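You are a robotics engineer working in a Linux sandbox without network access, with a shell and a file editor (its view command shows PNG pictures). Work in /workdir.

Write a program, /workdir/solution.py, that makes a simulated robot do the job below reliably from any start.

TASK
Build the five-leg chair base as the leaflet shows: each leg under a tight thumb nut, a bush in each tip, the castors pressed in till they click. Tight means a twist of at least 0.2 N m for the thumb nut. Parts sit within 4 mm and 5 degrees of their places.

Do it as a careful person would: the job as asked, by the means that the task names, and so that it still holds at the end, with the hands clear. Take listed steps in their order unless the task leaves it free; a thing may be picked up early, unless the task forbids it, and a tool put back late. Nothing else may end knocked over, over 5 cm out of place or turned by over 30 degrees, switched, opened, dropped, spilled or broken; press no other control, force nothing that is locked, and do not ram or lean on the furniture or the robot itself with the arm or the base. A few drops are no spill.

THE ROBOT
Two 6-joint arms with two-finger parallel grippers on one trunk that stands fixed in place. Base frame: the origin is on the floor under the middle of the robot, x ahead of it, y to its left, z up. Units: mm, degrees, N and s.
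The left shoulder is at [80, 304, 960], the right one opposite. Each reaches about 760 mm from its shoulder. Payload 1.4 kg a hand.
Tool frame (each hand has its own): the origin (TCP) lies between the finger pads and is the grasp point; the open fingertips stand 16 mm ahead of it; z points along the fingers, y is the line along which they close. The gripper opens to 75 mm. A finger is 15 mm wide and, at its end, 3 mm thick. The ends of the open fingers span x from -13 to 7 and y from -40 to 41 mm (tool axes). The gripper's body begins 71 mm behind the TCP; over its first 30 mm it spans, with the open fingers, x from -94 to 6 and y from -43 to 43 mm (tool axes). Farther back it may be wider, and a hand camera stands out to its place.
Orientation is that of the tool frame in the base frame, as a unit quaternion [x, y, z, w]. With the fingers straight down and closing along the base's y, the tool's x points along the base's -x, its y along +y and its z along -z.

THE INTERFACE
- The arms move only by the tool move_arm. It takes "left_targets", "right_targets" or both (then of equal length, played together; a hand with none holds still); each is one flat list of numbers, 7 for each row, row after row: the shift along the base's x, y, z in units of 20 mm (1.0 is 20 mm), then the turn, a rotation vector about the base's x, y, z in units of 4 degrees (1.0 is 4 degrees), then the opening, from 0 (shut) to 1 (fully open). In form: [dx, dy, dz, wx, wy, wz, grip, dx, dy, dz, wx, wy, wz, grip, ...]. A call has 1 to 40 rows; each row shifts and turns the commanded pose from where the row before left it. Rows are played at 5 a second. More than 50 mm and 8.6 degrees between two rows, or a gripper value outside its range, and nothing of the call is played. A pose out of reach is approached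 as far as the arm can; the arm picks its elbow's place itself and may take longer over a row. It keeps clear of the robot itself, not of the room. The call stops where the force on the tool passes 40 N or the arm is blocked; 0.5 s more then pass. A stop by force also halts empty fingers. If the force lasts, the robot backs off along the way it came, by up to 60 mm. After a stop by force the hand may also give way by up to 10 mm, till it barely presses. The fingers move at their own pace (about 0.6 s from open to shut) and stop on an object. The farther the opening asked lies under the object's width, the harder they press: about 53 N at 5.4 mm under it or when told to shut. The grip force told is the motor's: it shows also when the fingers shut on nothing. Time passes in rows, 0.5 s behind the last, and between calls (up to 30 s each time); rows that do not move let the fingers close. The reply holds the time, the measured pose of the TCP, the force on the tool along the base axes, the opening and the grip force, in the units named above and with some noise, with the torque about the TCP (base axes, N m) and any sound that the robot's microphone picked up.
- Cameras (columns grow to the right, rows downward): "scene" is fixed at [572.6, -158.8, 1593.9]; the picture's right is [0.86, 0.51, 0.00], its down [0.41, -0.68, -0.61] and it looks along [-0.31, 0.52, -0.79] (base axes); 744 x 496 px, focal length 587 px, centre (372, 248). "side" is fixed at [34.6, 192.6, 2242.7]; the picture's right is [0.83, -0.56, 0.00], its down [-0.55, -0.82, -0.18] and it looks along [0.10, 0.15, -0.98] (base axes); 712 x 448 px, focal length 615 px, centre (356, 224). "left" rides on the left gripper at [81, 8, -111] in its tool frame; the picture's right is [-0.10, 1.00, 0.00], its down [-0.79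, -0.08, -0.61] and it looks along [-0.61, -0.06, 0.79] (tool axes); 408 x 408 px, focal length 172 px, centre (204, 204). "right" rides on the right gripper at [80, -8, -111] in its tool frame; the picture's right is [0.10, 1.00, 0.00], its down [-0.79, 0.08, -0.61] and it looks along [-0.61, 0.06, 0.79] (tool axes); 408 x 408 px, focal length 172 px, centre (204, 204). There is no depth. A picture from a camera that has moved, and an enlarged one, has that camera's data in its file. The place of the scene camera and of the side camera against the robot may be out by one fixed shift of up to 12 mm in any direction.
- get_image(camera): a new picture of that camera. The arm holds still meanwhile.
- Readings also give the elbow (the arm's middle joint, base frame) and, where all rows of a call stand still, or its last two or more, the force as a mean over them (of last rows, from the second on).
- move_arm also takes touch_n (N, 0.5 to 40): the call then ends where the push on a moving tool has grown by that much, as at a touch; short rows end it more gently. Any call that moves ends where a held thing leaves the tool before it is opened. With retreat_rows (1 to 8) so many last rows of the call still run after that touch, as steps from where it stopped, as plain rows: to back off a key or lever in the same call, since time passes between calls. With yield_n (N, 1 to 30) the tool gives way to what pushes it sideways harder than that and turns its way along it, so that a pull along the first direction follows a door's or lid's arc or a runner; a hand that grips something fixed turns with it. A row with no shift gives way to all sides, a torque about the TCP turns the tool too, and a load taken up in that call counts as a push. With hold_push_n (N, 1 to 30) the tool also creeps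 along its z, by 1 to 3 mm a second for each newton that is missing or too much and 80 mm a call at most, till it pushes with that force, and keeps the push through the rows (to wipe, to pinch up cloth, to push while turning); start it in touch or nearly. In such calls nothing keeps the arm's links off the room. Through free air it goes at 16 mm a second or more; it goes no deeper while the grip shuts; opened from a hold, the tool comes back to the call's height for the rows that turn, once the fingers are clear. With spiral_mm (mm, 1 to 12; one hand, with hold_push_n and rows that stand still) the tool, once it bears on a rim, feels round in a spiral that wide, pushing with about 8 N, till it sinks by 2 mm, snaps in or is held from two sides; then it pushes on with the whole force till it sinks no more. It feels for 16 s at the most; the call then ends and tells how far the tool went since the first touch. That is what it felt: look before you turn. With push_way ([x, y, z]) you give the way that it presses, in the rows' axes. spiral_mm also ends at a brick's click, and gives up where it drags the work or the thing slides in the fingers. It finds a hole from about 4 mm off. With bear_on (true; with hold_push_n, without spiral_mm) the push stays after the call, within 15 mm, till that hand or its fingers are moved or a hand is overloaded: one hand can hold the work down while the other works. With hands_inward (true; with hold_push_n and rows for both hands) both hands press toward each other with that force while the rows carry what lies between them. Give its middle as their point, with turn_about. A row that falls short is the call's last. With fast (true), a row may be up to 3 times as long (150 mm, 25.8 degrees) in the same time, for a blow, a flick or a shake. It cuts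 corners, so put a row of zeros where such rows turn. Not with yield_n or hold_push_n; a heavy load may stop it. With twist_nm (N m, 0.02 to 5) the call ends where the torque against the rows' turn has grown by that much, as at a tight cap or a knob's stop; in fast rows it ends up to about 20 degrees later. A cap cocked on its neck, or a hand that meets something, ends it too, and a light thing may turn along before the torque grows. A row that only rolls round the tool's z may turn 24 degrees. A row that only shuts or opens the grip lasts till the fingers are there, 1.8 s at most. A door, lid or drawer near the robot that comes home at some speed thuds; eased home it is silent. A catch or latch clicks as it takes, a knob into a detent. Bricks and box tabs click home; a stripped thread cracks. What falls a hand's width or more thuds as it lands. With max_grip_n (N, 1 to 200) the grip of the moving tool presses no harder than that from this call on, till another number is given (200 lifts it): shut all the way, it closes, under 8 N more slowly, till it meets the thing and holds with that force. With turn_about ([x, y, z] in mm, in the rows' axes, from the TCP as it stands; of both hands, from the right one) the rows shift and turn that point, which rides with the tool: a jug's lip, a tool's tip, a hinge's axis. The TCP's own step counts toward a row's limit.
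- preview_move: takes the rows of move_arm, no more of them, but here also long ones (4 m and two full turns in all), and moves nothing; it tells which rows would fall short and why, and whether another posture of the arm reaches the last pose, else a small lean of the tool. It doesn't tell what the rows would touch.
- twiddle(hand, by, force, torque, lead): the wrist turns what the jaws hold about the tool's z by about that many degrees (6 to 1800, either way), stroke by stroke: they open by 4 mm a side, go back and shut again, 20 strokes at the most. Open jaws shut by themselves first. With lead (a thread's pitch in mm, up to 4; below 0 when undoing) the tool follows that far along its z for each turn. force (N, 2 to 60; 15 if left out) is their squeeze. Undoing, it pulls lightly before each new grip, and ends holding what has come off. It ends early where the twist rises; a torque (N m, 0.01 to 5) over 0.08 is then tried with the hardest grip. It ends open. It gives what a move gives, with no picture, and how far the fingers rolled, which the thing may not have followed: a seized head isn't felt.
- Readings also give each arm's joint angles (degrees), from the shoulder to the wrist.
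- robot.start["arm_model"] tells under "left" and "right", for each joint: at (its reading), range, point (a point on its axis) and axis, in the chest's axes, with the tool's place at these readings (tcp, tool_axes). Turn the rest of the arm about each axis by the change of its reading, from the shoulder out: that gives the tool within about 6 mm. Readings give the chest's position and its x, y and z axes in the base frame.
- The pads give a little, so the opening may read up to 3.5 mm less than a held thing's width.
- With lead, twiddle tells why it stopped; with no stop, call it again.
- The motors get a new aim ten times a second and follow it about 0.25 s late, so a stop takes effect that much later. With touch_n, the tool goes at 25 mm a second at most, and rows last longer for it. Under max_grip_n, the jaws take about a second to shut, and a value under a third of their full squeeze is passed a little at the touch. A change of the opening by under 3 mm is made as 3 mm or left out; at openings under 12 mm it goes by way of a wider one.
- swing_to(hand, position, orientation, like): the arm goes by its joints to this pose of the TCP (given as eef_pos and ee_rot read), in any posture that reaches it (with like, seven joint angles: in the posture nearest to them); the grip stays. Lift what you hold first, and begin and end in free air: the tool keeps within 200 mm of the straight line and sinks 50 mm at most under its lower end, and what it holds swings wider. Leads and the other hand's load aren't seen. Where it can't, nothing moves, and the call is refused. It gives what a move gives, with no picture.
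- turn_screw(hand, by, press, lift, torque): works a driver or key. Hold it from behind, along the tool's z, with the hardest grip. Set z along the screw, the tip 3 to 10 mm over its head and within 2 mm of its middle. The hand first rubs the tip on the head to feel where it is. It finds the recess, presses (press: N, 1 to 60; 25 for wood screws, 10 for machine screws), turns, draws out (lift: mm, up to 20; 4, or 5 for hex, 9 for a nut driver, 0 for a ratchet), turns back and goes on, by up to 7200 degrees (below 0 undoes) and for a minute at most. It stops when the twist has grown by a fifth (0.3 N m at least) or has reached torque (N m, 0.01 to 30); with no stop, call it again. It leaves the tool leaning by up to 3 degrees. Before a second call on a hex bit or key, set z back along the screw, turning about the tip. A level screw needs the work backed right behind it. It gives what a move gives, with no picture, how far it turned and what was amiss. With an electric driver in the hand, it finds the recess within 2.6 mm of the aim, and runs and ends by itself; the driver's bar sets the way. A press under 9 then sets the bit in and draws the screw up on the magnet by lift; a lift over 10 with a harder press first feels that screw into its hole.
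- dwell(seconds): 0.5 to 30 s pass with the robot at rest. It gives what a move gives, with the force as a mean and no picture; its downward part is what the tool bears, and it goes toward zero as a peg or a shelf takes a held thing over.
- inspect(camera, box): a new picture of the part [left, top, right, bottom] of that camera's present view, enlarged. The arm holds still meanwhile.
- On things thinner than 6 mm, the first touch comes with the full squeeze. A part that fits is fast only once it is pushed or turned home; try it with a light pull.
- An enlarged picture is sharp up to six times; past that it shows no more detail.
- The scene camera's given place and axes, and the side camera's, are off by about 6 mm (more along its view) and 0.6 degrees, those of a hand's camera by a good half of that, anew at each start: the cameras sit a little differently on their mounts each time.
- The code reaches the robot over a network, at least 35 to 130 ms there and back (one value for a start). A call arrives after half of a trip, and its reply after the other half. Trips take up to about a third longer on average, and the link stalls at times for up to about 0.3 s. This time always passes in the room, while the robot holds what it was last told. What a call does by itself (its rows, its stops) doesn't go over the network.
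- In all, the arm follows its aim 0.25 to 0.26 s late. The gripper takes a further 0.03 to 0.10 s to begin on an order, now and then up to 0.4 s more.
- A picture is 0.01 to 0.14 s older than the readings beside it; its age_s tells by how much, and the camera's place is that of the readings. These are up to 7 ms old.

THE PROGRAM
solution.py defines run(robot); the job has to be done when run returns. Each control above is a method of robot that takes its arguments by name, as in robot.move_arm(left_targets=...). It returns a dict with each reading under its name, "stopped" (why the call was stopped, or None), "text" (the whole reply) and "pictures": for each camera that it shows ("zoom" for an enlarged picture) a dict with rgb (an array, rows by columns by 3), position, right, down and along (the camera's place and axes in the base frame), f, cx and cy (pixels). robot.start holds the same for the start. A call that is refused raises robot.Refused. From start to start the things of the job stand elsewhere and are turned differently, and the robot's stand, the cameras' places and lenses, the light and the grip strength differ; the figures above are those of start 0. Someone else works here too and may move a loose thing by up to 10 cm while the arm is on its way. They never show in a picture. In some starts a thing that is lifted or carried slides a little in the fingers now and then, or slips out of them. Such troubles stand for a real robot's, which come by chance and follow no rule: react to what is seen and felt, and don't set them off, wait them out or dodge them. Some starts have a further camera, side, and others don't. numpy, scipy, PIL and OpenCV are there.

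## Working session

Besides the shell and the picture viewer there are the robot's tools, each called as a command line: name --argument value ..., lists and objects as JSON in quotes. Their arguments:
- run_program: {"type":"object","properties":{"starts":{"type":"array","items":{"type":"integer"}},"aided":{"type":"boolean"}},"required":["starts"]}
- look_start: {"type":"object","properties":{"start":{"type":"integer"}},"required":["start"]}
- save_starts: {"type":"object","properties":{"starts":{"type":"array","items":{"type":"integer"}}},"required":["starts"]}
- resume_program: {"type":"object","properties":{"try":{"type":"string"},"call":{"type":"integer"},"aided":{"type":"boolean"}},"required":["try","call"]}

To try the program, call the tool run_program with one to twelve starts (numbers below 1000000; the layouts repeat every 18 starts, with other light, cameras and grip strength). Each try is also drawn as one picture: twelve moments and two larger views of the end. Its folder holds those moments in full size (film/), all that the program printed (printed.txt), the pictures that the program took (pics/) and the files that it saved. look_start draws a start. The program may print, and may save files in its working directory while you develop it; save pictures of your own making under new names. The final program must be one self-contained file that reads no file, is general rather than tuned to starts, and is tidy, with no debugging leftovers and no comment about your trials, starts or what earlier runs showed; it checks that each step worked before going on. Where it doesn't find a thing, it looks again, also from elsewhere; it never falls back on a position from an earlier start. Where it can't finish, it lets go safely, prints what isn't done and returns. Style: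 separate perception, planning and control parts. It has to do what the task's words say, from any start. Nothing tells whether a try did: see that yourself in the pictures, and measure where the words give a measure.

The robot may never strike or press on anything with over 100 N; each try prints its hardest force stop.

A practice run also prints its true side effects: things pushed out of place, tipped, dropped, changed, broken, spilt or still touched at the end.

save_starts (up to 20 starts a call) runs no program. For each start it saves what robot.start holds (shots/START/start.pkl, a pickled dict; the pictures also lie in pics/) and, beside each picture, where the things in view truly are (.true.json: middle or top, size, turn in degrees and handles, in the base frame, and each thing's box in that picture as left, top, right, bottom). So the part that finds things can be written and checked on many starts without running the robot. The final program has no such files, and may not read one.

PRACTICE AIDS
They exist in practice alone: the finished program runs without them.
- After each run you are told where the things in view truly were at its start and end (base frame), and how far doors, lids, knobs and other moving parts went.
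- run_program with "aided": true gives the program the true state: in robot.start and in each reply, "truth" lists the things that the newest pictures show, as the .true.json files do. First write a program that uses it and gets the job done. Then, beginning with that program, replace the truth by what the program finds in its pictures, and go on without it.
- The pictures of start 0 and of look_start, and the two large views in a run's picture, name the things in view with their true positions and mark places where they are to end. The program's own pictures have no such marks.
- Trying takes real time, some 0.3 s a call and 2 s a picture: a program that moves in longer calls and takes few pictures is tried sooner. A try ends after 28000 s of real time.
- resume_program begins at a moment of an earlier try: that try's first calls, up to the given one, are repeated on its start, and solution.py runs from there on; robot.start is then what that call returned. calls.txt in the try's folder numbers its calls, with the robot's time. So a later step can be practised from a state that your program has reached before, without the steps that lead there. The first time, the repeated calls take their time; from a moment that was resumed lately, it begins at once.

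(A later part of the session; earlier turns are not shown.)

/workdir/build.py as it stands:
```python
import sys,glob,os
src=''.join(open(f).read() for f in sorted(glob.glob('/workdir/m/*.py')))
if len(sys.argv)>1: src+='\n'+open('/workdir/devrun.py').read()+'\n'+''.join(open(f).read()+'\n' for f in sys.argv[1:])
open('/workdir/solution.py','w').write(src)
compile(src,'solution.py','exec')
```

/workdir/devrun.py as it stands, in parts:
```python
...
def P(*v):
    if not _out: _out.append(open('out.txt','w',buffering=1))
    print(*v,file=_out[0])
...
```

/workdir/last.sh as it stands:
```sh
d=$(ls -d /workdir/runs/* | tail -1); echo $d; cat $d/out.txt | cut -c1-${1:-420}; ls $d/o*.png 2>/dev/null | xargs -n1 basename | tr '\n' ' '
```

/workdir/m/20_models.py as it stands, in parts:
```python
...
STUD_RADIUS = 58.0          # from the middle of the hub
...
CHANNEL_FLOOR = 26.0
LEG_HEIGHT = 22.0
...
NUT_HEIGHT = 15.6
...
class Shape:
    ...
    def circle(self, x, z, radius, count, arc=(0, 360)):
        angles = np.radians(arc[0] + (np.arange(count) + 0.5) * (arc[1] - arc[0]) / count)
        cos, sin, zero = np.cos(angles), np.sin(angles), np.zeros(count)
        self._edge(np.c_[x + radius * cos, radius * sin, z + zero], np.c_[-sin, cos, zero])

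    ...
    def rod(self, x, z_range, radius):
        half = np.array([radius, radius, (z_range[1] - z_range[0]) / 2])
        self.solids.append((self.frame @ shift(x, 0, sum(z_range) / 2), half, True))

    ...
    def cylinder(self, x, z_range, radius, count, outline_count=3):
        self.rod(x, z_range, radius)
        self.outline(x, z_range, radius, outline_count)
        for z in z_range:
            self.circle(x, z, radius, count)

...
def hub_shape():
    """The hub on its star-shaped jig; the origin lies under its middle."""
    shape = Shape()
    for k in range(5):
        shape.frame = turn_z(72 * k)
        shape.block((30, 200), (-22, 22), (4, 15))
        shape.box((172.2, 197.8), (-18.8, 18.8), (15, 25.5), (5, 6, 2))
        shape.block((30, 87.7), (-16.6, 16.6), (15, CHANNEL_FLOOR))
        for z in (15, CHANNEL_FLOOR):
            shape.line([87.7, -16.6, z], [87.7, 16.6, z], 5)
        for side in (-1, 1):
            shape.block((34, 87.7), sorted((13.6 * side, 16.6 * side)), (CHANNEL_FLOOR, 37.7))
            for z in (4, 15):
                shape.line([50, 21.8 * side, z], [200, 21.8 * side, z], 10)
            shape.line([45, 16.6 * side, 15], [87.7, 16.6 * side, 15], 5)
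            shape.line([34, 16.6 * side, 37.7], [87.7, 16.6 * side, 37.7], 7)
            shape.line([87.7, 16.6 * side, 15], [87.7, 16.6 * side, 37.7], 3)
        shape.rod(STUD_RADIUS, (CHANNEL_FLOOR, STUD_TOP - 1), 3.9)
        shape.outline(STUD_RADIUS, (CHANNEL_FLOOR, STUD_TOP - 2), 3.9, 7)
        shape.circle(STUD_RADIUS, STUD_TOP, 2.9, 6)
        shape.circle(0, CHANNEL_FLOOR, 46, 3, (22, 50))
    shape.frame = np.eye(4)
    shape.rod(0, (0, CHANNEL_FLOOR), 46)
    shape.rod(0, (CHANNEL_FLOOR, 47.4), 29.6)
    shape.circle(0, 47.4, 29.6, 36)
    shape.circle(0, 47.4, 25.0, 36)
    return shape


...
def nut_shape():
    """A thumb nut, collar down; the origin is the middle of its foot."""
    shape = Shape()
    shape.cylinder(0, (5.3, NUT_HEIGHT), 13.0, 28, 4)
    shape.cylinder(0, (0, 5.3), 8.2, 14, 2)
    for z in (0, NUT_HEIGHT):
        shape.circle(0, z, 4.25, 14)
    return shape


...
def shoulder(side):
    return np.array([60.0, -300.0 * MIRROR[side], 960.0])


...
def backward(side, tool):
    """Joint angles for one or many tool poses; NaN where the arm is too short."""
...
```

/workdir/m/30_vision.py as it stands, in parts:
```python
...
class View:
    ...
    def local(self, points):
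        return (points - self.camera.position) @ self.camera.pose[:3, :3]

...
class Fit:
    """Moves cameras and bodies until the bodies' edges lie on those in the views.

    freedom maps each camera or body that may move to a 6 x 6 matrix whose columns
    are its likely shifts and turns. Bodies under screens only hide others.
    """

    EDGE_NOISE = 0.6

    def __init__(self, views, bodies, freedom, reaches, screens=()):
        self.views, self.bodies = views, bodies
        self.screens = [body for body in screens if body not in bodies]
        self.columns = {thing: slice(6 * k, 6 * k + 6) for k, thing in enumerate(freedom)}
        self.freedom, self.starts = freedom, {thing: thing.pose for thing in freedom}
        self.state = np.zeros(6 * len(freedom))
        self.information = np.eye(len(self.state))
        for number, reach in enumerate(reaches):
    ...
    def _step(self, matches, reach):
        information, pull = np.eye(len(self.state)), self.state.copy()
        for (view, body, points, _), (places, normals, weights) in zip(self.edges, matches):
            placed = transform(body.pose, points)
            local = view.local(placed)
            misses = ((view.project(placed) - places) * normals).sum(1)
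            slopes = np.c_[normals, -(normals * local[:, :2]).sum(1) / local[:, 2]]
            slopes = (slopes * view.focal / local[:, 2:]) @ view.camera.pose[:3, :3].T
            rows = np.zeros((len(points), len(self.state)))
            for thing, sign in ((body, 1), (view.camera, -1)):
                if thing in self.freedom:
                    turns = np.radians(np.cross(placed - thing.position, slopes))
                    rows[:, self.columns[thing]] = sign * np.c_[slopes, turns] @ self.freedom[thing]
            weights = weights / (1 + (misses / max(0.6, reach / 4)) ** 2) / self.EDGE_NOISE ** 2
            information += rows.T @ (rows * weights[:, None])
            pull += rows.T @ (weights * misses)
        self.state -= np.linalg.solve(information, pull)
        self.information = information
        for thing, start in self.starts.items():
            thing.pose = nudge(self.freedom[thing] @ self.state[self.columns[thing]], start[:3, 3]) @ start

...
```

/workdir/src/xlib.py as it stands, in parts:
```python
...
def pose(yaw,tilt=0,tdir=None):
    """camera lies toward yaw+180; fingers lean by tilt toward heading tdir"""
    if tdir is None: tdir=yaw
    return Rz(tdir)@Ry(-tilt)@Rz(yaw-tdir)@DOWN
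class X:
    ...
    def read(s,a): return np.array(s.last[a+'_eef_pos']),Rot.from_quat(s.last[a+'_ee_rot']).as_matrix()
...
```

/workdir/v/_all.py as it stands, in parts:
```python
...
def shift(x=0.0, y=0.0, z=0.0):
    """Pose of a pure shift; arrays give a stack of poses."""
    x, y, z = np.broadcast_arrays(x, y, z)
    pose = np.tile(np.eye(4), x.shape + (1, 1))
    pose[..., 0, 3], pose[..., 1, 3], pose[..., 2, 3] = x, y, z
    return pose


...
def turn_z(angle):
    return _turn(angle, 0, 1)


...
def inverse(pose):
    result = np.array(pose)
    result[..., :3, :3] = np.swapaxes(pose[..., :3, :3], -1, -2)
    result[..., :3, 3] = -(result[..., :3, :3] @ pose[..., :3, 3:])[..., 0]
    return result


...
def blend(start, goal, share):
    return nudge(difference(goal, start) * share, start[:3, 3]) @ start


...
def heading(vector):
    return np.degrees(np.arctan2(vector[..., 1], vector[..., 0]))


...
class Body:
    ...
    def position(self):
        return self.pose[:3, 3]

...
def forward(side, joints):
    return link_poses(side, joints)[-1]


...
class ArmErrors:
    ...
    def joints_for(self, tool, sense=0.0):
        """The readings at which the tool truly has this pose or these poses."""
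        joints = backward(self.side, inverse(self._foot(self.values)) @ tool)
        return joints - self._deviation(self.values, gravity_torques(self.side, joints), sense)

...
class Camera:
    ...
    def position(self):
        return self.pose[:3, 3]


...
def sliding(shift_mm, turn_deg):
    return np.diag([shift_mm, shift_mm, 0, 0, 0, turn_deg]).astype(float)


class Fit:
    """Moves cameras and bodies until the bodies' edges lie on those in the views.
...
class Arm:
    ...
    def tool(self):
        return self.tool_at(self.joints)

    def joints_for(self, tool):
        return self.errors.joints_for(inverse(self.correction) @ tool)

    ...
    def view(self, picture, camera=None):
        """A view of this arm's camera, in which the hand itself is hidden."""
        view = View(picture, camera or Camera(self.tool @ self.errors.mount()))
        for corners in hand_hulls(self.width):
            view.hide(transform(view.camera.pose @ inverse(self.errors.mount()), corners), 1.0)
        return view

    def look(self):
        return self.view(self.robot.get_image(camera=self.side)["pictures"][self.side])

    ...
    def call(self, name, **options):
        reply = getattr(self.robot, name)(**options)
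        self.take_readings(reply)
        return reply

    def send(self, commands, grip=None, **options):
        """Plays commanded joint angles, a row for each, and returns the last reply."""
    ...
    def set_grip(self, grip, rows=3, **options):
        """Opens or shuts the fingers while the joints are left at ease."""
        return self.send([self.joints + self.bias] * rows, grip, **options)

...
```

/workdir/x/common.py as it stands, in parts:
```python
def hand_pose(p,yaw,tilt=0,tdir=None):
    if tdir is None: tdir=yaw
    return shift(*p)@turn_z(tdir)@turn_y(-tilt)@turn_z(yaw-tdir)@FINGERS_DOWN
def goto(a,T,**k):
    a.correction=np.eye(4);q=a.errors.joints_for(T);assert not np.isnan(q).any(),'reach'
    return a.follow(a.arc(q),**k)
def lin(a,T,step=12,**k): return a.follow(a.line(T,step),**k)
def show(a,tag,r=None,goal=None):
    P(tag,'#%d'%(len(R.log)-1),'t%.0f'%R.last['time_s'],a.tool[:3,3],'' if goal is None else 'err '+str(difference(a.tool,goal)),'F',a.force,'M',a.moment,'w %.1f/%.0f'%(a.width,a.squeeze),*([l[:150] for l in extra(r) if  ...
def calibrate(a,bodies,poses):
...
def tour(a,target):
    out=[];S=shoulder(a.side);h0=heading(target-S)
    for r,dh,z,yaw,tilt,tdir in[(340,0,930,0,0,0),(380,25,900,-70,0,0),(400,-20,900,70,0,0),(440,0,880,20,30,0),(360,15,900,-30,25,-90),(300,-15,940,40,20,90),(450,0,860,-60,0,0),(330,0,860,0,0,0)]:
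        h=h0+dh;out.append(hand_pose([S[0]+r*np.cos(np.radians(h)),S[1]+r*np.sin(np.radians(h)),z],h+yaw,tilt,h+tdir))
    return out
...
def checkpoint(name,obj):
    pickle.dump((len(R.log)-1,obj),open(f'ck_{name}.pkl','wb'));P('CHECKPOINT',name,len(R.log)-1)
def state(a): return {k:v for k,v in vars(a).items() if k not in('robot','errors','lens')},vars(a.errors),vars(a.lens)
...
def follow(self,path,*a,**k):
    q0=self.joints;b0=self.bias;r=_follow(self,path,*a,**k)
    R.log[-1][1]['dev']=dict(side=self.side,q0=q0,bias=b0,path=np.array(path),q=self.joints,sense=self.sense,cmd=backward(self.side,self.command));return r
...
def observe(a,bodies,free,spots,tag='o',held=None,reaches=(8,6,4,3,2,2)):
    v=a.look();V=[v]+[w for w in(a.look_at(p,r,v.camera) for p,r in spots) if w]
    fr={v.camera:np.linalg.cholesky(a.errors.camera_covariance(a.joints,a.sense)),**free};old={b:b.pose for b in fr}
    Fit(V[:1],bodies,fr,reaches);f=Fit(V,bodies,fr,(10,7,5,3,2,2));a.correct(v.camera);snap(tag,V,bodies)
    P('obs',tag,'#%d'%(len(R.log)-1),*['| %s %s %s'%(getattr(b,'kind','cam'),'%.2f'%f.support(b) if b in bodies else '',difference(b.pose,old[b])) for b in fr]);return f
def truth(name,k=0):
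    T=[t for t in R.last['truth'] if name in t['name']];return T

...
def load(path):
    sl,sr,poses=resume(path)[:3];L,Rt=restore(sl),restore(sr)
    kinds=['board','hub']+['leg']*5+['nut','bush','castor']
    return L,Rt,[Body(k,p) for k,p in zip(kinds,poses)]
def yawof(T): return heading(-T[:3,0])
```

View /workdir/v/a.png

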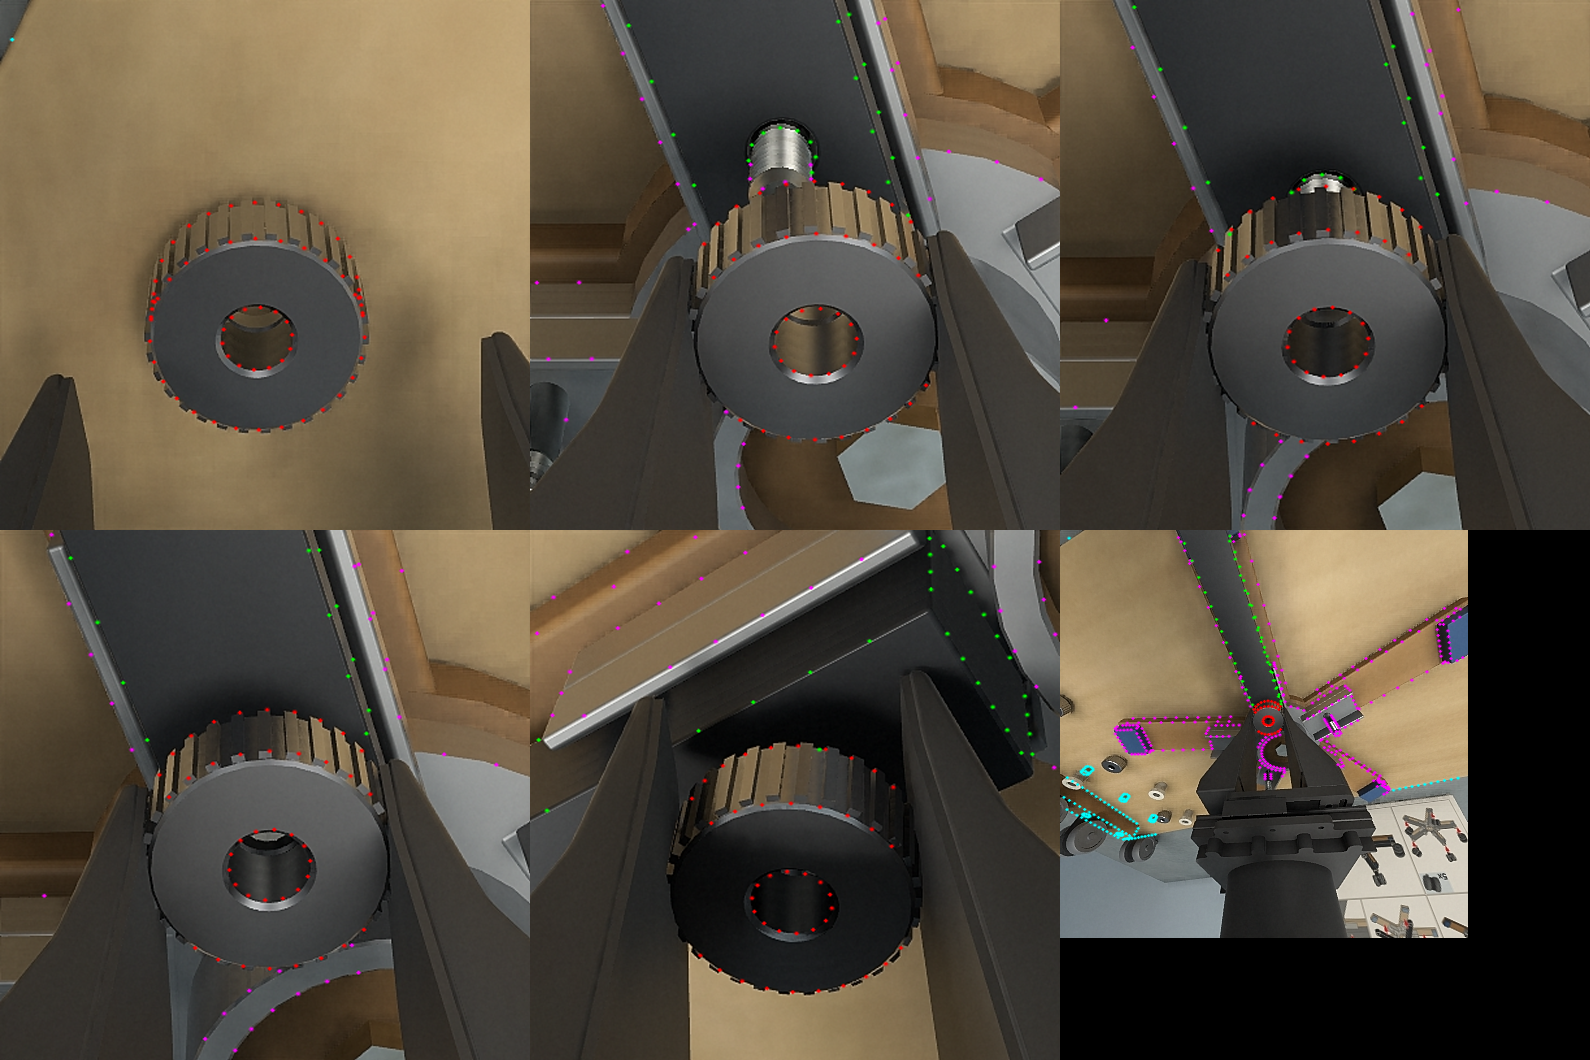

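```bash
cd /workdir; python3 - <<'E'
s=open('/workdir/m/30_vision.py').read()
s=s.replace('''            weights = weights / (1 + (misses / max(0.6, reach / 4)) ** 2) / self.EDGE_NOISE ** 2
''','''            noise = np.hypot(self.EDGE_NOISE, self.SHAPE_NOISE * view.focal / local[:, 2])
            weights = weights / (1 + (misses / np.maximum(noise, reach / 4)) ** 2) / noise ** 2
''').replace('''    EDGE_NOISE = 0.6
''','''    EDGE_NOISE, SHAPE_NOISE = 0.6, 0.3          # pixels and mm
''')
open('/workdir/m/30_vision.py','w').write(s)
s=open('/workdir/m/20_models.py').read()
s=s.replace('''    shape.cylinder(0, (5.3, NUT_HEIGHT), 13.0, 28, 4)
    shape.cylinder(0, (0, 5.3), 8.2, 14, 2)
    for z in (0, NUT_HEIGHT):
        shape.circle(0, z, 4.25, 14)
''','''    shape.cylinder(0, (5.5, NUT_HEIGHT - 0.2), 12.8, 28, 4)
    shape.cylinder(0, (0, 5.5), 8.2, 14, 2)
    for z in (0, NUT_HEIGHT - 0.2):
        shape.circle(0, z, 4.5, 14)
''')
s=s.replace('''    shape.rod(0, (0, CHANNEL_FLOOR), 46)
''','''    shape.rod(0, (0, 15), 56)
    shape.rod(0, (15, CHANNEL_FLOOR), 46)
''')
open('/workdir/m/20_models.py','w').write(s)
E
cat > x/e5.py <<'E'
def about(p,a,dz=0): return shift(p[0],p[1],dz)@turn_z(a)@shift(-p[0],-p[1],0)
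def main(R):
    L,Rt,B=load('/workdir/runs/015_start4/ck_c.pkl');board,hub,leg=B[:3];nut=B[7]
    seat=lambda:(hub.pose@shift(STUD_RADIUS,0,CHANNEL_FLOOR+LEG_HEIGHT))[:3,3]
    h=heading(seat()-shoulder('left'));z=8.
    def tr():
        R.get_image(camera='scene');t=[t for t in R.last['truth'] if 'nut' in t['name']][0];hb=truth('hub')[0];return t['centre'],t['yaw'],hb['centre'],hb['yaw']
    def stroke(by,dz,step=8,**k):
        T=L.tool;n=int(abs(by)/step)+1;Q=L.joints_for(np.array([about(seat(),by*i/n,dz*i/n)@T for i in range(1,n+1)]))
        r=L.follow(Q,free=False,**k);return r,about(seat(),by,dz)@T
    def back(z):
        L.set_grip(38,2);y0=yawof(L.tool);y1=h+95;n=int(abs(y1-y0)/8)+1
        Ts=np.array([hand_pose(seat()+[0,0,z+19.5],y0+(y1-y0)*i/n) for i in range(1,n+1)]);r=L.follow(L.joints_for(Ts));show(L,'back',r,Ts[-1])
    for k in range(16):
        if k: back(max(z,0))
        r=L.set_grip(0,3,max_grip_n=14);y0=yawof(L.tool);by=(h-95)-y0
        r,G=stroke(by,by/360*1.25-(2 if k==0 else 0));z+=by/360*1.25
        show(L,'stroke %d z%.1f'%(k,z),r,G);P('    lag',backward('left',L.command)-L.joints,tr())
        if k>=9: checkpoint('d%d'%k,(state(L),state(Rt),[b.pose for b in B]))
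        if abs(L.moment[2])>.45: break
E
python3 build.py x/common.py x/e5.py; grep -n -m1 '^201 ' runs/015_start4/calls.txt; head -3 runs/015_start4/calls.txt;  tail -12 runs/015_start4/calls.txt
```

```text
201:201 216.3 s inspect
1 3.0 s move_arm
2 5.9 s move_arm
3 6.0 s get_image
199 216.2 s move_arm
200 216.2 s get_image
201 216.3 s inspect
202 246.5 s twiddle
203 246.6 s get_image
204 246.6 s inspect
205 296.4 s twiddle
206 296.5 s get_image
207 296.5 s inspect
208 298.8 s twiddle
209 298.8 s get_image
210 298.9 s inspect
```

resume_program --try "015_start4" --call 201 --aided true

```text
start 4: the program ran to its end; ended at 429 s after 78 calls; force stops 0; side effects: star nut is still touched; picture: runs/016_start4/film.png
truly, at the start (base frame, mm): base hub middle [490.0, 200.0, 779.0], turned -90.0 degrees; base leg middle [345.0, 544.0, 760.0], turned -90.0 degrees; castor bush middle [325.0, -110.0, 760.0], turned -90.0 degrees; base leg middle [409.0, 544.0, 760.0], turned -90.0 degrees; castor bush middle [374.0, -96.0, 760.0], turned 12.0 degrees; base leg middle [473.0, 544.0, 760.0], turned -90.0 degrees; castor bush middle [483.0, -130.0, 760.0], turned -59.0 degrees; base leg middle [537.0, 544.0, 760.0], turned -90.0 degrees; castor bush middle [548.0, -25.0, 760.0], turned 98.0 degrees; base leg middle [601.0, 544.0, 760.0], turned -90.0 degrees; castor bush middle [636.0, -29.0, 760.0], turned 71.0 degrees; thumb nut middle [325.0, -50.0, 757.0], turned -90.0 degrees; braked castor middle [340.0, -180.0, 788.0], turned 0.0 degrees; thumb nut middle [379.0, -38.0, 757.0], turned 83.0 degrees; braked castor middle [447.0, -213.0, 777.0], turned 40.0 degrees; thumb nut middle [477.0, -50.0, 757.0], turned -90.0 degrees
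truly, at the end (base frame, mm): base hub middle [490.0, 200.0, 779.0], turned -90.0 degrees; base leg middle [383.0, 200.0, 786.0], turned -180.0 degrees; castor bush middle [325.0, -110.0, 760.0], turned -90.0 degrees; base leg middle [409.0, 544.0, 760.0], turned -90.0 degrees; castor bush middle [374.0, -96.0, 760.0], turned 12.0 degrees; base leg middle [473.0, 544.0, 760.0], turned -90.0 degrees; castor bush middle [483.0, -130.0, 760.0], turned -59.0 degrees; base leg middle [537.0, 544.0, 760.0], turned -90.0 degrees; castor bush middle [548.0, -25.0, 760.0], turned 98.0 degrees; base leg middle [601.0, 544.0, 760.0], turned -90.0 degrees; castor bush middle [636.0, -29.0, 760.0], turned 71.0 degrees; thumb nut middle [445.0, 200.0, 805.0], turned -60.0 degrees; braked castor middle [340.0, -180.0, 788.0], turned 0.0 degrees; thumb nut middle [379.0, -38.0, 757.0], turned 83.0 degrees; braked castor middle [444.0, -215.0, 773.0], turned 45.0 degrees; thumb nut middle [477.0, -50.0, 757.0], turned -90.0 degrees
```

```bash
cd /workdir; sh last.sh 220 2>/dev/null
```

```text
/workdir/runs/016_start4
stroke 0 z7.7 #2 t221 [444.65 198.44 823.87] err [-0.26 -0.03  1.77 -0.38 -0.48  0.93] F [ 7.2 -2.7 -1.5] M [-0.15 -0.07  0.08] w 25.9/14
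    lag [ 0.3  -1.31  0.79 -0.46  0.68 -1.17] ([445.0, 200.0, 812.0], -149.0, [490.0, 200.0, 779.0], -90.0)
back #5 t228 [444.46 200.76 824.08] err [-0.55  1.45 -0.08  0.49 -0.39 -0.13] F [ 7.2 -2.5 -1.4] M [ 0.03  0.05 -0.06] w 37.8/0
stroke 1 z7.0 #7 t235 [444.8  198.8  823.46] err [-0.16  0.56  0.41  0.12 -0.14  0.95] F [ 7.  -2.2 -1. ] M [-0.12 -0.16  0.08] w 25.7/14
    lag [ 0.28 -1.63  0.97 -0.62  0.42 -1.22] ([445.0, 200.0, 811.0], 24.0, [490.0, 200.0, 779.0], -90.0)
back #10 t242 [443.39 197.54 824.03] err [-1.62 -1.78  0.53  0.04  0.12 -0.38] F [ 7.  -1.8 -0.9] M [-0.04  0.09 -0.07] w 37.6/0
stroke 2 z6.3 #12 t250 [445.9  202.   822.99] err [-0.48  0.24  0.57 -0.09 -0.21  0.61] F [ 7.9 -3.  -1.5] M [-0.03  0.16  0.09] w 26.3/15
    lag [ 0.22 -1.32  0.63 -0.46  0.54 -0.86] ([445.0, 200.0, 811.0], -164.0, [490.0, 200.0, 779.0], -90.0)
back #15 t256 [444.69 199.44 822.12] err [-0.32  0.12 -0.73  0.06 -0.05 -0.22] F [ 8.2 -2.4 -0.8] M [-0.03  0.06 -0.05] w 38.2/0
stroke 3 z5.7 #17 t264 [445.43 200.34 821.26] err [ 0.03  0.64  0.6   0.13 -0.22  0.89] F [ 5.5 -1.8 -0.7] M [-0.12 -0.15  0.09] w 26.3/14
    lag [ 0.25 -1.46  0.8  -0.49  0.2  -1.1 ] ([445.0, 200.0, 810.0], 7.0, [490.0, 200.0, 779.0], -90.0)
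back #20 t271 [444.63 199.11 821.4 ] err [-0.38 -0.2  -0.79  0.18  0.12 -0.38] F [ 7.1 -1.7 -1.4] M [ 0.01  0.05 -0.06] w 38.2/0
stroke 4 z5.0 #22 t278 [445.57 200.5  820.98] err [ 0.09  0.67  0.76  0.01 -0.2   1.12] F [ 7.  -1.  -1.8] M [-0.06 -0.12  0.08] w 25.7/14
    lag [ 0.32 -1.49  0.87 -0.51 -0.54 -1.18] ([445.0, 200.0, 809.0], 178.0, [490.0, 200.0, 779.0], -90.0)
back #25 t285 [444.82 198.41 820.67] err [-0.19 -0.91 -0.86  0.04 -0.03 -0.34] F [ 8.4 -2.  -1.8] M [-0.03  0.11 -0.1 ] w 37.8/0
stroke 5 z4.4 #27 t292 [445.86 201.45 820.21] err [ 0.1   0.55  0.61  0.24 -0.24  0.98] F [ 7.4 -2.4  0.3] M [-0.08 -0.1   0.12] w 25.9/15
    lag [ 0.19 -1.57  0.88 -0.43  0.1  -1.11] ([445.0, 200.0, 809.0], -10.0, [490.0, 200.0, 779.0], -90.0)
back #30 t299 [444.33 199.82 819.44] err [-0.68  0.51 -1.43  0.41  0.27 -0.21] F [ 8.3 -2.4 -1.4] M [ 0.03  0.1  -0.06] w 38.0/0
stroke 6 z3.7 #32 t306 [445.39 199.75 819.33] err [ 0.09  0.33  0.79  0.11 -0.26  0.86] F [ 7.2 -1.7 -0.8] M [-0.03 -0.01  0.13] w 26.3/14
    lag [ 0.21 -1.56  0.83 -0.41 -0.65 -0.95] ([445.0, 200.0, 808.0], 162.0, [490.0, 200.0, 779.0], -90.0)
back #35 t313 [444.87 198.72 820.31] err [-0.14 -0.6   0.1   0.14 -0.1  -0.45] F [ 8.4 -2.6 -0.5] M [ 0.    0.1  -0.02] w 38.3/0
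stroke 7 z3.1 #37 t320 [445.81 200.8  819.68] err [ 0.2   0.39  0.62  0.23 -0.07  0.65] F [ 7.5 -2.6 -1.6] M [ 0.01 -0.06  0.11] w 26.1/14
    lag [ 0.19 -1.71  1.08 -0.67 -0.14 -0.64] ([445.0, 200.0, 808.0], -27.0, [490.0, 200.0, 779.0], -90.0)
back #40 t327 [445.31 199.44 818.7 ] err [ 0.31  0.13 -0.86  0.24  0.04 -0.27] F [ 8.4 -1.9 -1.2] M [ 0.06  0.07 -0.05] w 38.2/0
stroke 8 z2.4 #42 t334 [445.29 200.14 817.5 ] err [ 0.21  0.88  0.36  0.08 -0.17  1.09] F [ 7.  -1.9 -0.6] M [-0.11 -0.15  0.08] w 25.7/13
    lag [ 0.32 -1.69  0.97 -0.39 -0.59 -0.92] ([445.0, 200.0, 807.0], 145.0, [490.0, 200.0, 779.0], -90.0)
back #45 t341 [444.8  198.28 818.21] err [-0.2  -1.03 -0.68  0.1   0.   -0.19] F [ 8.2 -2.5 -1.7] M [-0.03  0.08 -0.05] w 37.8/0
stroke 9 z1.7 #47 t348 [445.56 200.95 817.41] err [-0.09  0.21  0.35  0.07 -0.1   1.04] F [ 5.9 -2.3 -1.3] M [-0.06 -0.16  0.1 ] w 26.3/14
    lag [ 0.19 -1.74  1.03 -0.44 -0.52 -0.99] ([445.0, 200.0, 806.0], -43.0, [490.0, 200.0, 779.0], -90.0)
CHECKPOINT d9 48
back #50 t355 [444.44 198.96 817.21] err [-0.57 -0.36 -1.02  0.09  0.15 -0.18] F [ 9.1 -2.  -1.4] M [-0.03  0.1  -0.07] w 38.2/0
stroke 10 z1.1 #52 t362 [445.42 200.28 816.13] err [0.07 0.46 0.4  0.27 0.02 1.22] F [ 8.2 -2.4  0. ] M [ 0.01 -0.11  0.1 ] w 26.3/15
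    lag [ 0.19 -1.96  1.32 -0.7  -0.53 -1.18] ([445.0, 200.0, 806.0], 128.0, [490.0, 200.0, 779.0], -90.0)
CHECKPOINT d10 53
back #55 t369 [444.74 200.14 816.43] err [-0.27  0.82 -1.14  0.3   0.22 -0.07] F [ 8.  -2.  -1.6] M [ 0.06  0.1  -0.07] w 38.2/0
stroke 11 z0.4 #57 t376 [445.07 199.86 815.61] err [ 0.04  0.8   0.44 -0.1  -0.58  2.23] F [ 8.  -2.1 -1. ] M [-0.03 -0.01  0.26] w 25.9/15
    lag [ 0.33 -1.58  0.65  0.23 -0.6  -2.1 ] ([445.0, 200.0, 805.0], -58.0, [490.0, 200.0, 779.0], -90.0)
CHECKPOINT d11 58
back #60 t384 [443.98 198.98 816.16] err [-1.02 -0.33 -0.75  0.06  0.01 -0.1 ] F [ 7.6 -2.1 -2. ] M [-0.01  0.12 -0.03] w 38.0/0
stroke 12 z-0.2 #62 t391 [445.08 199.22 816.21] err [-0.65 -1.18  1.33  0.24 -0.32  1.52] F [ 6.  -2.8 -1.4] M [-0.09 -0.04  0.25] w 26.1/11
    lag [-0.06 -1.66  0.94 -0.32  0.19 -1.8 ] ([445.0, 200.0, 805.0], -58.0, [490.0, 200.0, 779.0], -90.0)
CHECKPOINT d12 63
back #65 t398 [445.14 199.21 815.  ] err [ 0.13 -0.1  -1.5   0.48  0.19 -0.11] F [ 8.  -0.9 -0.8] M [ 0.    0.08 -0.05] w 38.0/0
stroke 13 z-0.9 #67 t405 [448.04 208.18 815.23] err [ 2.88  8.5   1.41  1.47 -0.91  2.03] F [ 7.8 -1.2 -1.4] M [0.07 0.03 0.22] w 25.9/11
    lag [ 0.85 -1.84  0.88 -0.04 -2.17 -1.43] ([445.0, 200.0, 805.0], -58.0, [490.0, 200.0, 779.0], -90.0)
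CHECKPOINT d13 68
back #70 t412 [444.42 201.24 815.13] err [-0.59  1.93 -1.37  0.55  0.08 -0.24] F [ 7.4 -2.1 -1.7] M [ 0.08  0.05 -0.03] w 38.0/0
stroke 14 z-1.6 #72 t417 [461.35 191.48 814.72] err [16.41 -6.37  1.   -3.56 -2.07 79.74] F [-1.3 -0.4 -1.3] M [ 0.01  0.08 -0.09] w 2.2/0 stopped in row 16 (left hand): the held thing left the tool; the commanded pose i
    lag [-0.  0. -0. -0.  0.  0.] ([445.0, 200.0, 805.0], -60.0, [490.0, 200.0, 779.0], -90.0)
CHECKPOINT d14 73
back #75 t422 [441.61 198.94 818.  ] err [-3.4  -0.37  1.5  -0.47 -0.12  3.45] F [ 7.1 -1.6 -2. ] M [-0.02  0.06 -0.06] w 38.0/0
stroke 15 z-2.2 #77 t429 [445.51 202.5  817.76] err [-0.45  1.75  1.48  1.06 -0.7   4.93] F [ 7.8 -1.   0.3] M [-0.11 -0.05  0.19] w 25.9/12
    lag [ 0.12 -1.9   1.24 -0.2  -0.67 -5.44] ([445.0, 200.0, 805.0], -60.0, [490.0, 200.0, 779.0], -90.0)
CHECKPOINT d15 78
```

```bash
cd /workdir; python3 - <<'E'
s=open('x/e5.py').read()
a=s.index('    for k in range(16)')
s=s[:a].replace('015_start4/ck_c','016_start4/ck_d10')+'''    back(1);r=L.set_grip(0,3,max_grip_n=14);y0=yawof(L.tool);by=(h-95)-y0
    r,G=stroke(by,by/360*1.25,twist_nm=.1);show(L,'stroke',r,G);P(r['stopped'],yawof(L.tool)-y0,tr())
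    L.set_grip(38,2);T=hand_pose(seat()+[0,0,19.5],h+20);n=12;y0=yawof(L.tool);L.follow(L.joints_for(np.array([hand_pose(seat()+[0,0,19.5],y0+(h+20-y0)*i/n) for i in range(1,n+1)])))
    r=L.set_grip(0,3,max_grip_n=200);show(L,'grip',r);T0=L.tool
    checkpoint('e',(state(L),state(Rt),[b.pose for b in B]))
    for lead in(1.5,2.5,3.5,4.5,5.5,6.5,8,9.5,11):
        T=L.tool;q=L.joints_for(about(seat(),-lead)@T);r=L.send([q+L.bias]*4)
        show(L,'lead %.1f'%lead,r);P('    turned %.1f'%(yawof(L.tool)-yawof(T0)),'lag',backward('left',L.command)-L.joints,tr())
    r=L.set_grip(0,4);show(L,'ease',r);P('    turned %.1f'%(yawof(L.tool)-yawof(T0)),tr())
    for lead in(1.5,2.5,3.5,4.5,5.5,6.5,8,9.5):
        T=L.tool;q=L.joints_for(about(seat(),lead)@T);r=L.send([q+L.bias]*4)
        show(L,'undo %.1f'%lead,r);P('    turned %.1f'%(yawof(L.tool)-yawof(T0)),'lag',backward('left',L.command)-L.joints,tr())
'''
open('x/e6.py','w').write(s)
E
python3 build.py x/common.py x/e6.py
```

```text
(no output)
```

resume_program --try "016_start4" --call 254 --aided true

```text
start 4: the program ran to its end; ended at 413 s after 44 calls; force stops 0; side effects: star nut is still touched; picture: runs/017_start4/film.png
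truly, at the start (base frame, mm): base hub middle [490.0, 200.0, 779.0], turned -90.0 degrees; base leg middle [345.0, 544.0, 760.0], turned -90.0 degrees; castor bush middle [325.0, -110.0, 760.0], turned -90.0 degrees; base leg middle [409.0, 544.0, 760.0], turned -90.0 degrees; castor bush middle [374.0, -96.0, 760.0], turned 12.0 degrees; base leg middle [473.0, 544.0, 760.0], turned -90.0 degrees; castor bush middle [483.0, -130.0, 760.0], turned -59.0 degrees; base leg middle [537.0, 544.0, 760.0], turned -90.0 degrees; castor bush middle [548.0, -25.0, 760.0], turned 98.0 degrees; base leg middle [601.0, 544.0, 760.0], turned -90.0 degrees; castor bush middle [636.0, -29.0, 760.0], turned 71.0 degrees; thumb nut middle [325.0, -50.0, 757.0], turned -90.0 degrees; braked castor middle [340.0, -180.0, 788.0], turned 0.0 degrees; thumb nut middle [379.0, -38.0, 757.0], turned 83.0 degrees; braked castor middle [447.0, -213.0, 777.0], turned 40.0 degrees; thumb nut middle [477.0, -50.0, 757.0], turned -90.0 degrees
truly, at the end (base frame, mm): base hub middle [490.0, 200.0, 779.0], turned -90.0 degrees; base leg middle [384.0, 200.0, 786.0], turned -180.0 degrees; castor bush middle [325.0, -110.0, 760.0], turned -90.0 degrees; base leg middle [409.0, 544.0, 760.0], turned -90.0 degrees; castor bush middle [374.0, -96.0, 760.0], turned 12.0 degrees; base leg middle [473.0, 544.0, 760.0], turned -90.0 degrees; castor bush middle [483.0, -130.0, 760.0], turned -59.0 degrees; base leg middle [537.0, 544.0, 760.0], turned -90.0 degrees; castor bush middle [548.0, -25.0, 760.0], turned 98.0 degrees; base leg middle [601.0, 544.0, 760.0], turned -90.0 degrees; castor bush middle [636.0, -29.0, 760.0], turned 71.0 degrees; thumb nut middle [445.0, 200.0, 805.0], turned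 -44.0 degrees; braked castor middle [340.0, -180.0, 788.0], turned 0.0 degrees; thumb nut middle [379.0, -38.0, 757.0], turned 83.0 degrees; braked castor middle [444.0, -215.0, 773.0], turned 45.0 degrees; thumb nut middle [477.0, -50.0, 757.0], turned -90.0 degrees
```

```bash
cd /workdir; sh last.sh 220 2>/dev/null
```

```text
/workdir/runs/017_start4
back #2 t369 [445.04 199.76 815.83] err [ 0.04  0.44 -1.67  0.29  0.19 -0.26] F [ 7.7 -2.2 -2.5] M [ 0.05  0.07 -0.07] w 38.2/0
stroke #4 t379 [444.64 200.59 814.15] err [-0.42  1.46 -0.49 -0.1  -0.55  4.14] F [-2.2  2.2  0.5] M [ 0.    0.11 -0.09] w 25.9/15 stopped in row 27 (left hand): the torque grew by the amount asked; the commanded pose is
stopped in row 27 (left hand): the torque grew by the amount asked; the commanded pose is now the measured one -185.67905990950118 ([445.0, 200.0, 805.0], -58.0, [490.0, 200.0, 779.0], -90.0)
grip #8 t387 [440.77 198.32 816.81]  F [ 5.8 -1.2  0.1] M [-0.02  0.02 -0.23] w 25.7/57
CHECKPOINT e 8
lead 1.5 #9 t388 [440.28 196.98 816.7 ]  F [ 6.5 -0.8  0.4] M [-0.04  0.11 -0.1 ] w 25.7/57
    turned -0.2 lag [ 0.11 -0.5   0.08  0.28  0.01 -1.17] ([445.0, 200.0, 805.0], -57.0, [490.0, 200.0, 779.0], -90.0)
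lead 2.5 #11 t390 [439.88 197.26 816.53]  F [2.4 0.2 0.6] M [-0.11  0.04  0.01] w 25.7/57
    turned -0.2 lag [ 0.41 -0.49  0.04  0.21 -0.03 -2.  ] ([445.0, 200.0, 805.0], -57.0, [490.0, 200.0, 779.0], -90.0)
lead 3.5 #13 t391 [439.78 197.37 816.34]  F [0.1 1.  0.6] M [-0.16  0.    0.19] w 25.7/57
    turned -0.4 lag [ 0.49 -0.45 -0.02  0.32  0.01 -2.81] ([445.0, 200.0, 805.0], -57.0, [490.0, 200.0, 779.0], -90.0)
lead 4.5 #15 t393 [439.78 197.28 816.34]  F [-0.1  2.2  0.5] M [-0.05  0.04  0.28] w 25.7/57
    turned -0.5 lag [ 0.57 -0.4  -0.06  0.34  0.03 -3.76] ([445.0, 200.0, 805.0], -58.0, [490.0, 200.0, 779.0], -90.0)
lead 5.5 #17 t394 [440.14 197.3  816.4 ]  F [ 3.4  0.8 -0.1] M [0.02 0.12 0.38] w 25.7/57
    turned -1.2 lag [ 0.6  -0.36 -0.1   0.44 -0.05 -4.21] ([445.0, 200.0, 805.0], -58.0, [490.0, 200.0, 779.0], -90.0)
lead 6.5 #19 t396 [440.1  197.34 816.48]  F [ 3.3  0.6 -0.3] M [0.01 0.14 0.36] w 25.7/57
    turned -2.6 lag [ 0.65 -0.36 -0.11  0.37  0.03 -4.46] ([445.0, 200.0, 805.0], -60.0, [490.0, 200.0, 779.0], -90.0)
lead 8.0 #21 t397 [440.13 197.6  816.54]  F [ 4.7 -0.3 -0.2] M [-0.04  0.09  0.48] w 25.7/57
    turned -5.0 lag [ 0.71 -0.34 -0.13  0.43  0.02 -4.88] ([445.0, 200.0, 805.0], -62.0, [490.0, 200.0, 779.0], -90.0)
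lead 9.5 #23 t398 [440.14 197.78 816.48]  F [ 5.6 -0.8  0.4] M [0.01 0.06 0.56] w 25.7/57
    turned -8.0 lag [ 0.77 -0.36 -0.13  0.47  0.01 -5.61] ([445.0, 200.0, 805.0], -65.0, [490.0, 200.0, 779.0], -90.0)
lead 11.0 #25 t400 [440.22 197.72 816.41]  F [ 4.5 -1.4  0.6] M [0.08 0.04 0.64] w 25.7/57
    turned -12.5 lag [ 0.82 -0.45  0.02  0.43  0.21 -5.68] ([445.0, 200.0, 805.0], -68.0, [490.0, 200.0, 779.0], -90.0)
ease #27 t401 [440.8  198.76 816.53]  F [ 5.1 -2.   0.3] M [-0.07  0.09 -0.18] w 25.7/57
    turned -12.0 ([445.0, 200.0, 805.0], -68.0, [490.0, 200.0, 779.0], -90.0)
undo 1.5 #29 t403 [441.02 199.04 816.44]  F [ 5.7 -0.6 -0.7] M [-0.18  0.12 -0.35] w 25.7/57
    turned -11.2 lag [ 0.14 -0.6   0.27  0.23 -0.09  0.85] ([445.0, 200.0, 805.0], -68.0, [490.0, 200.0, 779.0], -90.0)
undo 2.5 #31 t404 [441.26 199.19 816.44]  F [ 6.  -0.4  0.9] M [-0.2   0.15 -0.36] w 25.7/57
    turned -9.6 lag [ 0.08 -0.6   0.31  0.2  -0.18  1.02] ([445.0, 200.0, 805.0], -68.0, [490.0, 200.0, 779.0], -90.0)
undo 3.5 #33 t406 [441.52 198.85 816.32]  F [ 6.3 -0.1 -0.5] M [-0.24  0.14 -0.32] w 25.6/57
    turned -7.0 lag [ 0.01 -0.6   0.28  0.27 -0.22  0.88] ([445.0, 200.0, 805.0], -67.0, [490.0, 200.0, 779.0], -90.0)
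undo 4.5 #35 t407 [441.55 198.37 816.35]  F [ 6.   0.2 -0.7] M [-0.25  0.02 -0.28] w 25.4/57
    turned -3.0 lag [ 0.04 -0.67  0.42  0.05 -0.15  0.62] ([445.0, 200.0, 805.0], -67.0, [490.0, 200.0, 779.0], -90.0)
undo 5.5 #37 t408 [441.25 198.39 816.31]  F [ 7.5 -0.4  0.8] M [-0.29 -0.08 -0.46] w 25.4/58
    turned 0.7 lag [-0.03 -0.75  0.53 -0.08 -0.19  1.8 ] ([445.0, 200.0, 805.0], -67.0, [490.0, 200.0, 779.0], -90.0)
undo 6.5 #39 t410 [441.51 197.98 816.35]  F [ 7.5 -0.3  1. ] M [-0.31 -0.13 -0.44] w 25.4/56
    turned 5.8 lag [ 0.04 -0.75  0.56  0.01 -0.06  1.46] ([445.0, 200.0, 805.0], -62.0, [490.0, 200.0, 779.0], -90.0)
undo 8.0 #41 t411 [441.33 196.67 816.47]  F [ 7.  -0.2  0.6] M [-0.41 -0.36 -0.25] w 25.4/57
    turned 13.6 lag [ 0.03 -0.67  0.42 -0.02 -0.05  0.24] ([445.0, 200.0, 805.0], -54.0, [490.0, 200.0, 779.0], -90.0)
undo 9.5 #43 t413 [441.71 195.57 816.38]  F [ 6.5  0.5 -0.6] M [-0.44 -0.44 -0.07] w 25.4/57
    turned 23.4 lag [ 0.12 -0.83  0.62 -0.22 -0.02 -0.09] ([445.0, 200.0, 805.0], -44.0, [490.0, 200.0, 779.0], -90.0)
```

```bash
cd /workdir; cat >> x/common.py <<'E'
def about(p,a,dz=0): return shift(p[0],p[1],dz)@turn_z(a)@shift(-p[0],-p[1],0)
def anchor(a):
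    T=forward(a.side,a.joints+a.bias);r=a.call('swing_to',hand=a.side,position=T[:3,3].tolist(),orientation=Rotation.from_matrix(T[:3,:3]).as_quat().tolist());a.command=T;show(a,'anchor',r)
def tr(*names):
    R.get_image(camera='side');return [(t['centre'],t['yaw'],t['tilt']) for n in names for t in [t for t in R.last['truth'] if n in t['name']][:1]]
E
cat > x/e7.py <<'E'
def main(R):
    L,Rt,B=load('/workdir/runs/017_start4/ck_e.pkl');board,hub,leg=B[:3];nut=B[7]
    seat=lambda:(hub.pose@shift(STUD_RADIUS,0,CHANNEL_FLOOR+LEG_HEIGHT))[:3,3]
    for lead in(3,6,8,9,10):
        r=L.send([L.joints_for(about(seat(),-lead)@L.tool)+L.bias]*4);show(L,'lead %.1f'%lead,r)
    L.set_grip(0,2);L.set_grip(44);lin(L,shift(z=50)@L.tool);anchor(L);nut.pose=shift(*seat())
    T=leg.pose@hand_pose([35,0,22],180);goto(L,shift(z=50)@T);show(L,'over',None,shift(z=50)@T);lin(L,T,6);show(L,'at',None,T);L.set_grip(0);show(L,'shut')
    rel=[inverse(hub.pose)@b.pose for b in(leg,nut)];g=inverse(hub.pose)@L.tool
    def move(M,n):
        H=[blend(np.eye(4),M,i/n) if M[0,0]==1 else about(hub.position,heading(M[:3,0])*i/n) for i in range(1,n+1)]
        r=L.follow(L.joints_for(np.array([h@hub.pose@g for h in H])),free=False);hub.pose=M@hub.pose;show(L,'moved',r,hub.pose@g);P('   lag',backward('left',L.command)-L.joints,tr('hub','leg','nut'),hub.position)
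    for k in range(3): move(about(hub.position,20),6)
    for k in range(2): move(shift(-20,-15,0),5)
    L.set_grip(44);hub.pose=L.tool@inverse(g);hub.pose=shift(*hub.position[:2],749)@turn_z(heading(hub.pose[:3,0]));lin(L,shift(z=90)@L.tool)
    v=L.look();f=Fit([v],[hub],{hub:sliding(20,8)},(20,16,12,9,7,5,4,3,2));leg.pose,nut.pose=[hub.pose@r for r in rel]
    observe(L,B,{hub:sliding(5,3)},[],'hub');leg.pose,nut.pose=[hub.pose@r for r in rel];P(hub.position,heading(hub.pose[:3,0]),tr('hub','leg','nut'))
    goto(L,hand_pose([300,450,1000],30))
    calibrate(Rt,[board,hub],[shift(z=25)@T for T in tour(Rt,np.array([480,0,749]))])
    checkpoint('f',(state(L),state(Rt),[b.pose for b in B]))
E
python3 build.py x/common.py x/e7.py
```

```text
(no output)
```

resume_program --try "017_start4" --call 262 --aided true

```text
start 4: the program ran to its end; ended at 461 s after 44 calls; force stops 0; side effects: none; picture: runs/018_start4/film.png
truly, at the start (base frame, mm): base hub middle [490.0, 200.0, 779.0], turned -90.0 degrees; base leg middle [345.0, 544.0, 760.0], turned -90.0 degrees; castor bush middle [325.0, -110.0, 760.0], turned -90.0 degrees; base leg middle [409.0, 544.0, 760.0], turned -90.0 degrees; castor bush middle [374.0, -96.0, 760.0], turned 12.0 degrees; base leg middle [473.0, 544.0, 760.0], turned -90.0 degrees; castor bush middle [483.0, -130.0, 760.0], turned -59.0 degrees; base leg middle [537.0, 544.0, 760.0], turned -90.0 degrees; castor bush middle [548.0, -25.0, 760.0], turned 98.0 degrees; base leg middle [601.0, 544.0, 760.0], turned -90.0 degrees; castor bush middle [636.0, -29.0, 760.0], turned 71.0 degrees; thumb nut middle [325.0, -50.0, 757.0], turned -90.0 degrees; braked castor middle [340.0, -180.0, 788.0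], turned 0.0 degrees; thumb nut middle [379.0, -38.0, 757.0], turned 83.0 degrees; braked castor middle [447.0, -213.0, 777.0], turned 40.0 degrees; thumb nut middle [477.0, -50.0, 757.0], turned -90.0 degrees
truly, at the end (base frame, mm): base hub middle [499.0, 159.0, 779.0], turned -52.0 degrees; base leg middle [416.0, 92.0, 786.0], turned -140.0 degrees; castor bush middle [325.0, -110.0, 760.0], turned -90.0 degrees; base leg middle [409.0, 544.0, 760.0], turned -90.0 degrees; castor bush middle [374.0, -96.0, 760.0], turned 12.0 degrees; base leg middle [473.0, 544.0, 760.0], turned -90.0 degrees; castor bush middle [483.0, -130.0, 760.0], turned -59.0 degrees; base leg middle [537.0, 544.0, 760.0], turned -90.0 degrees; castor bush middle [605.0, -4.0, 760.0], turned 110.0 degrees; base leg middle [601.0, 544.0, 760.0], turned -90.0 degrees; castor bush middle [636.0, -29.0, 760.0], turned 71.0 degrees; thumb nut middle [464.0, 131.0, 805.0], turned -27.0 degrees; braked castor middle [340.0, -180.0, 788.0], turned 0.0 degrees; thumb nut middle [379.0, -38.0, 757.0], turned 83.0 degrees; braked castor middle [444.0, -215.0, 773.0], turned 45.0 degrees; thumb nut middle [477.0, -50.0, 757.0], turned -90.0 degrees
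```

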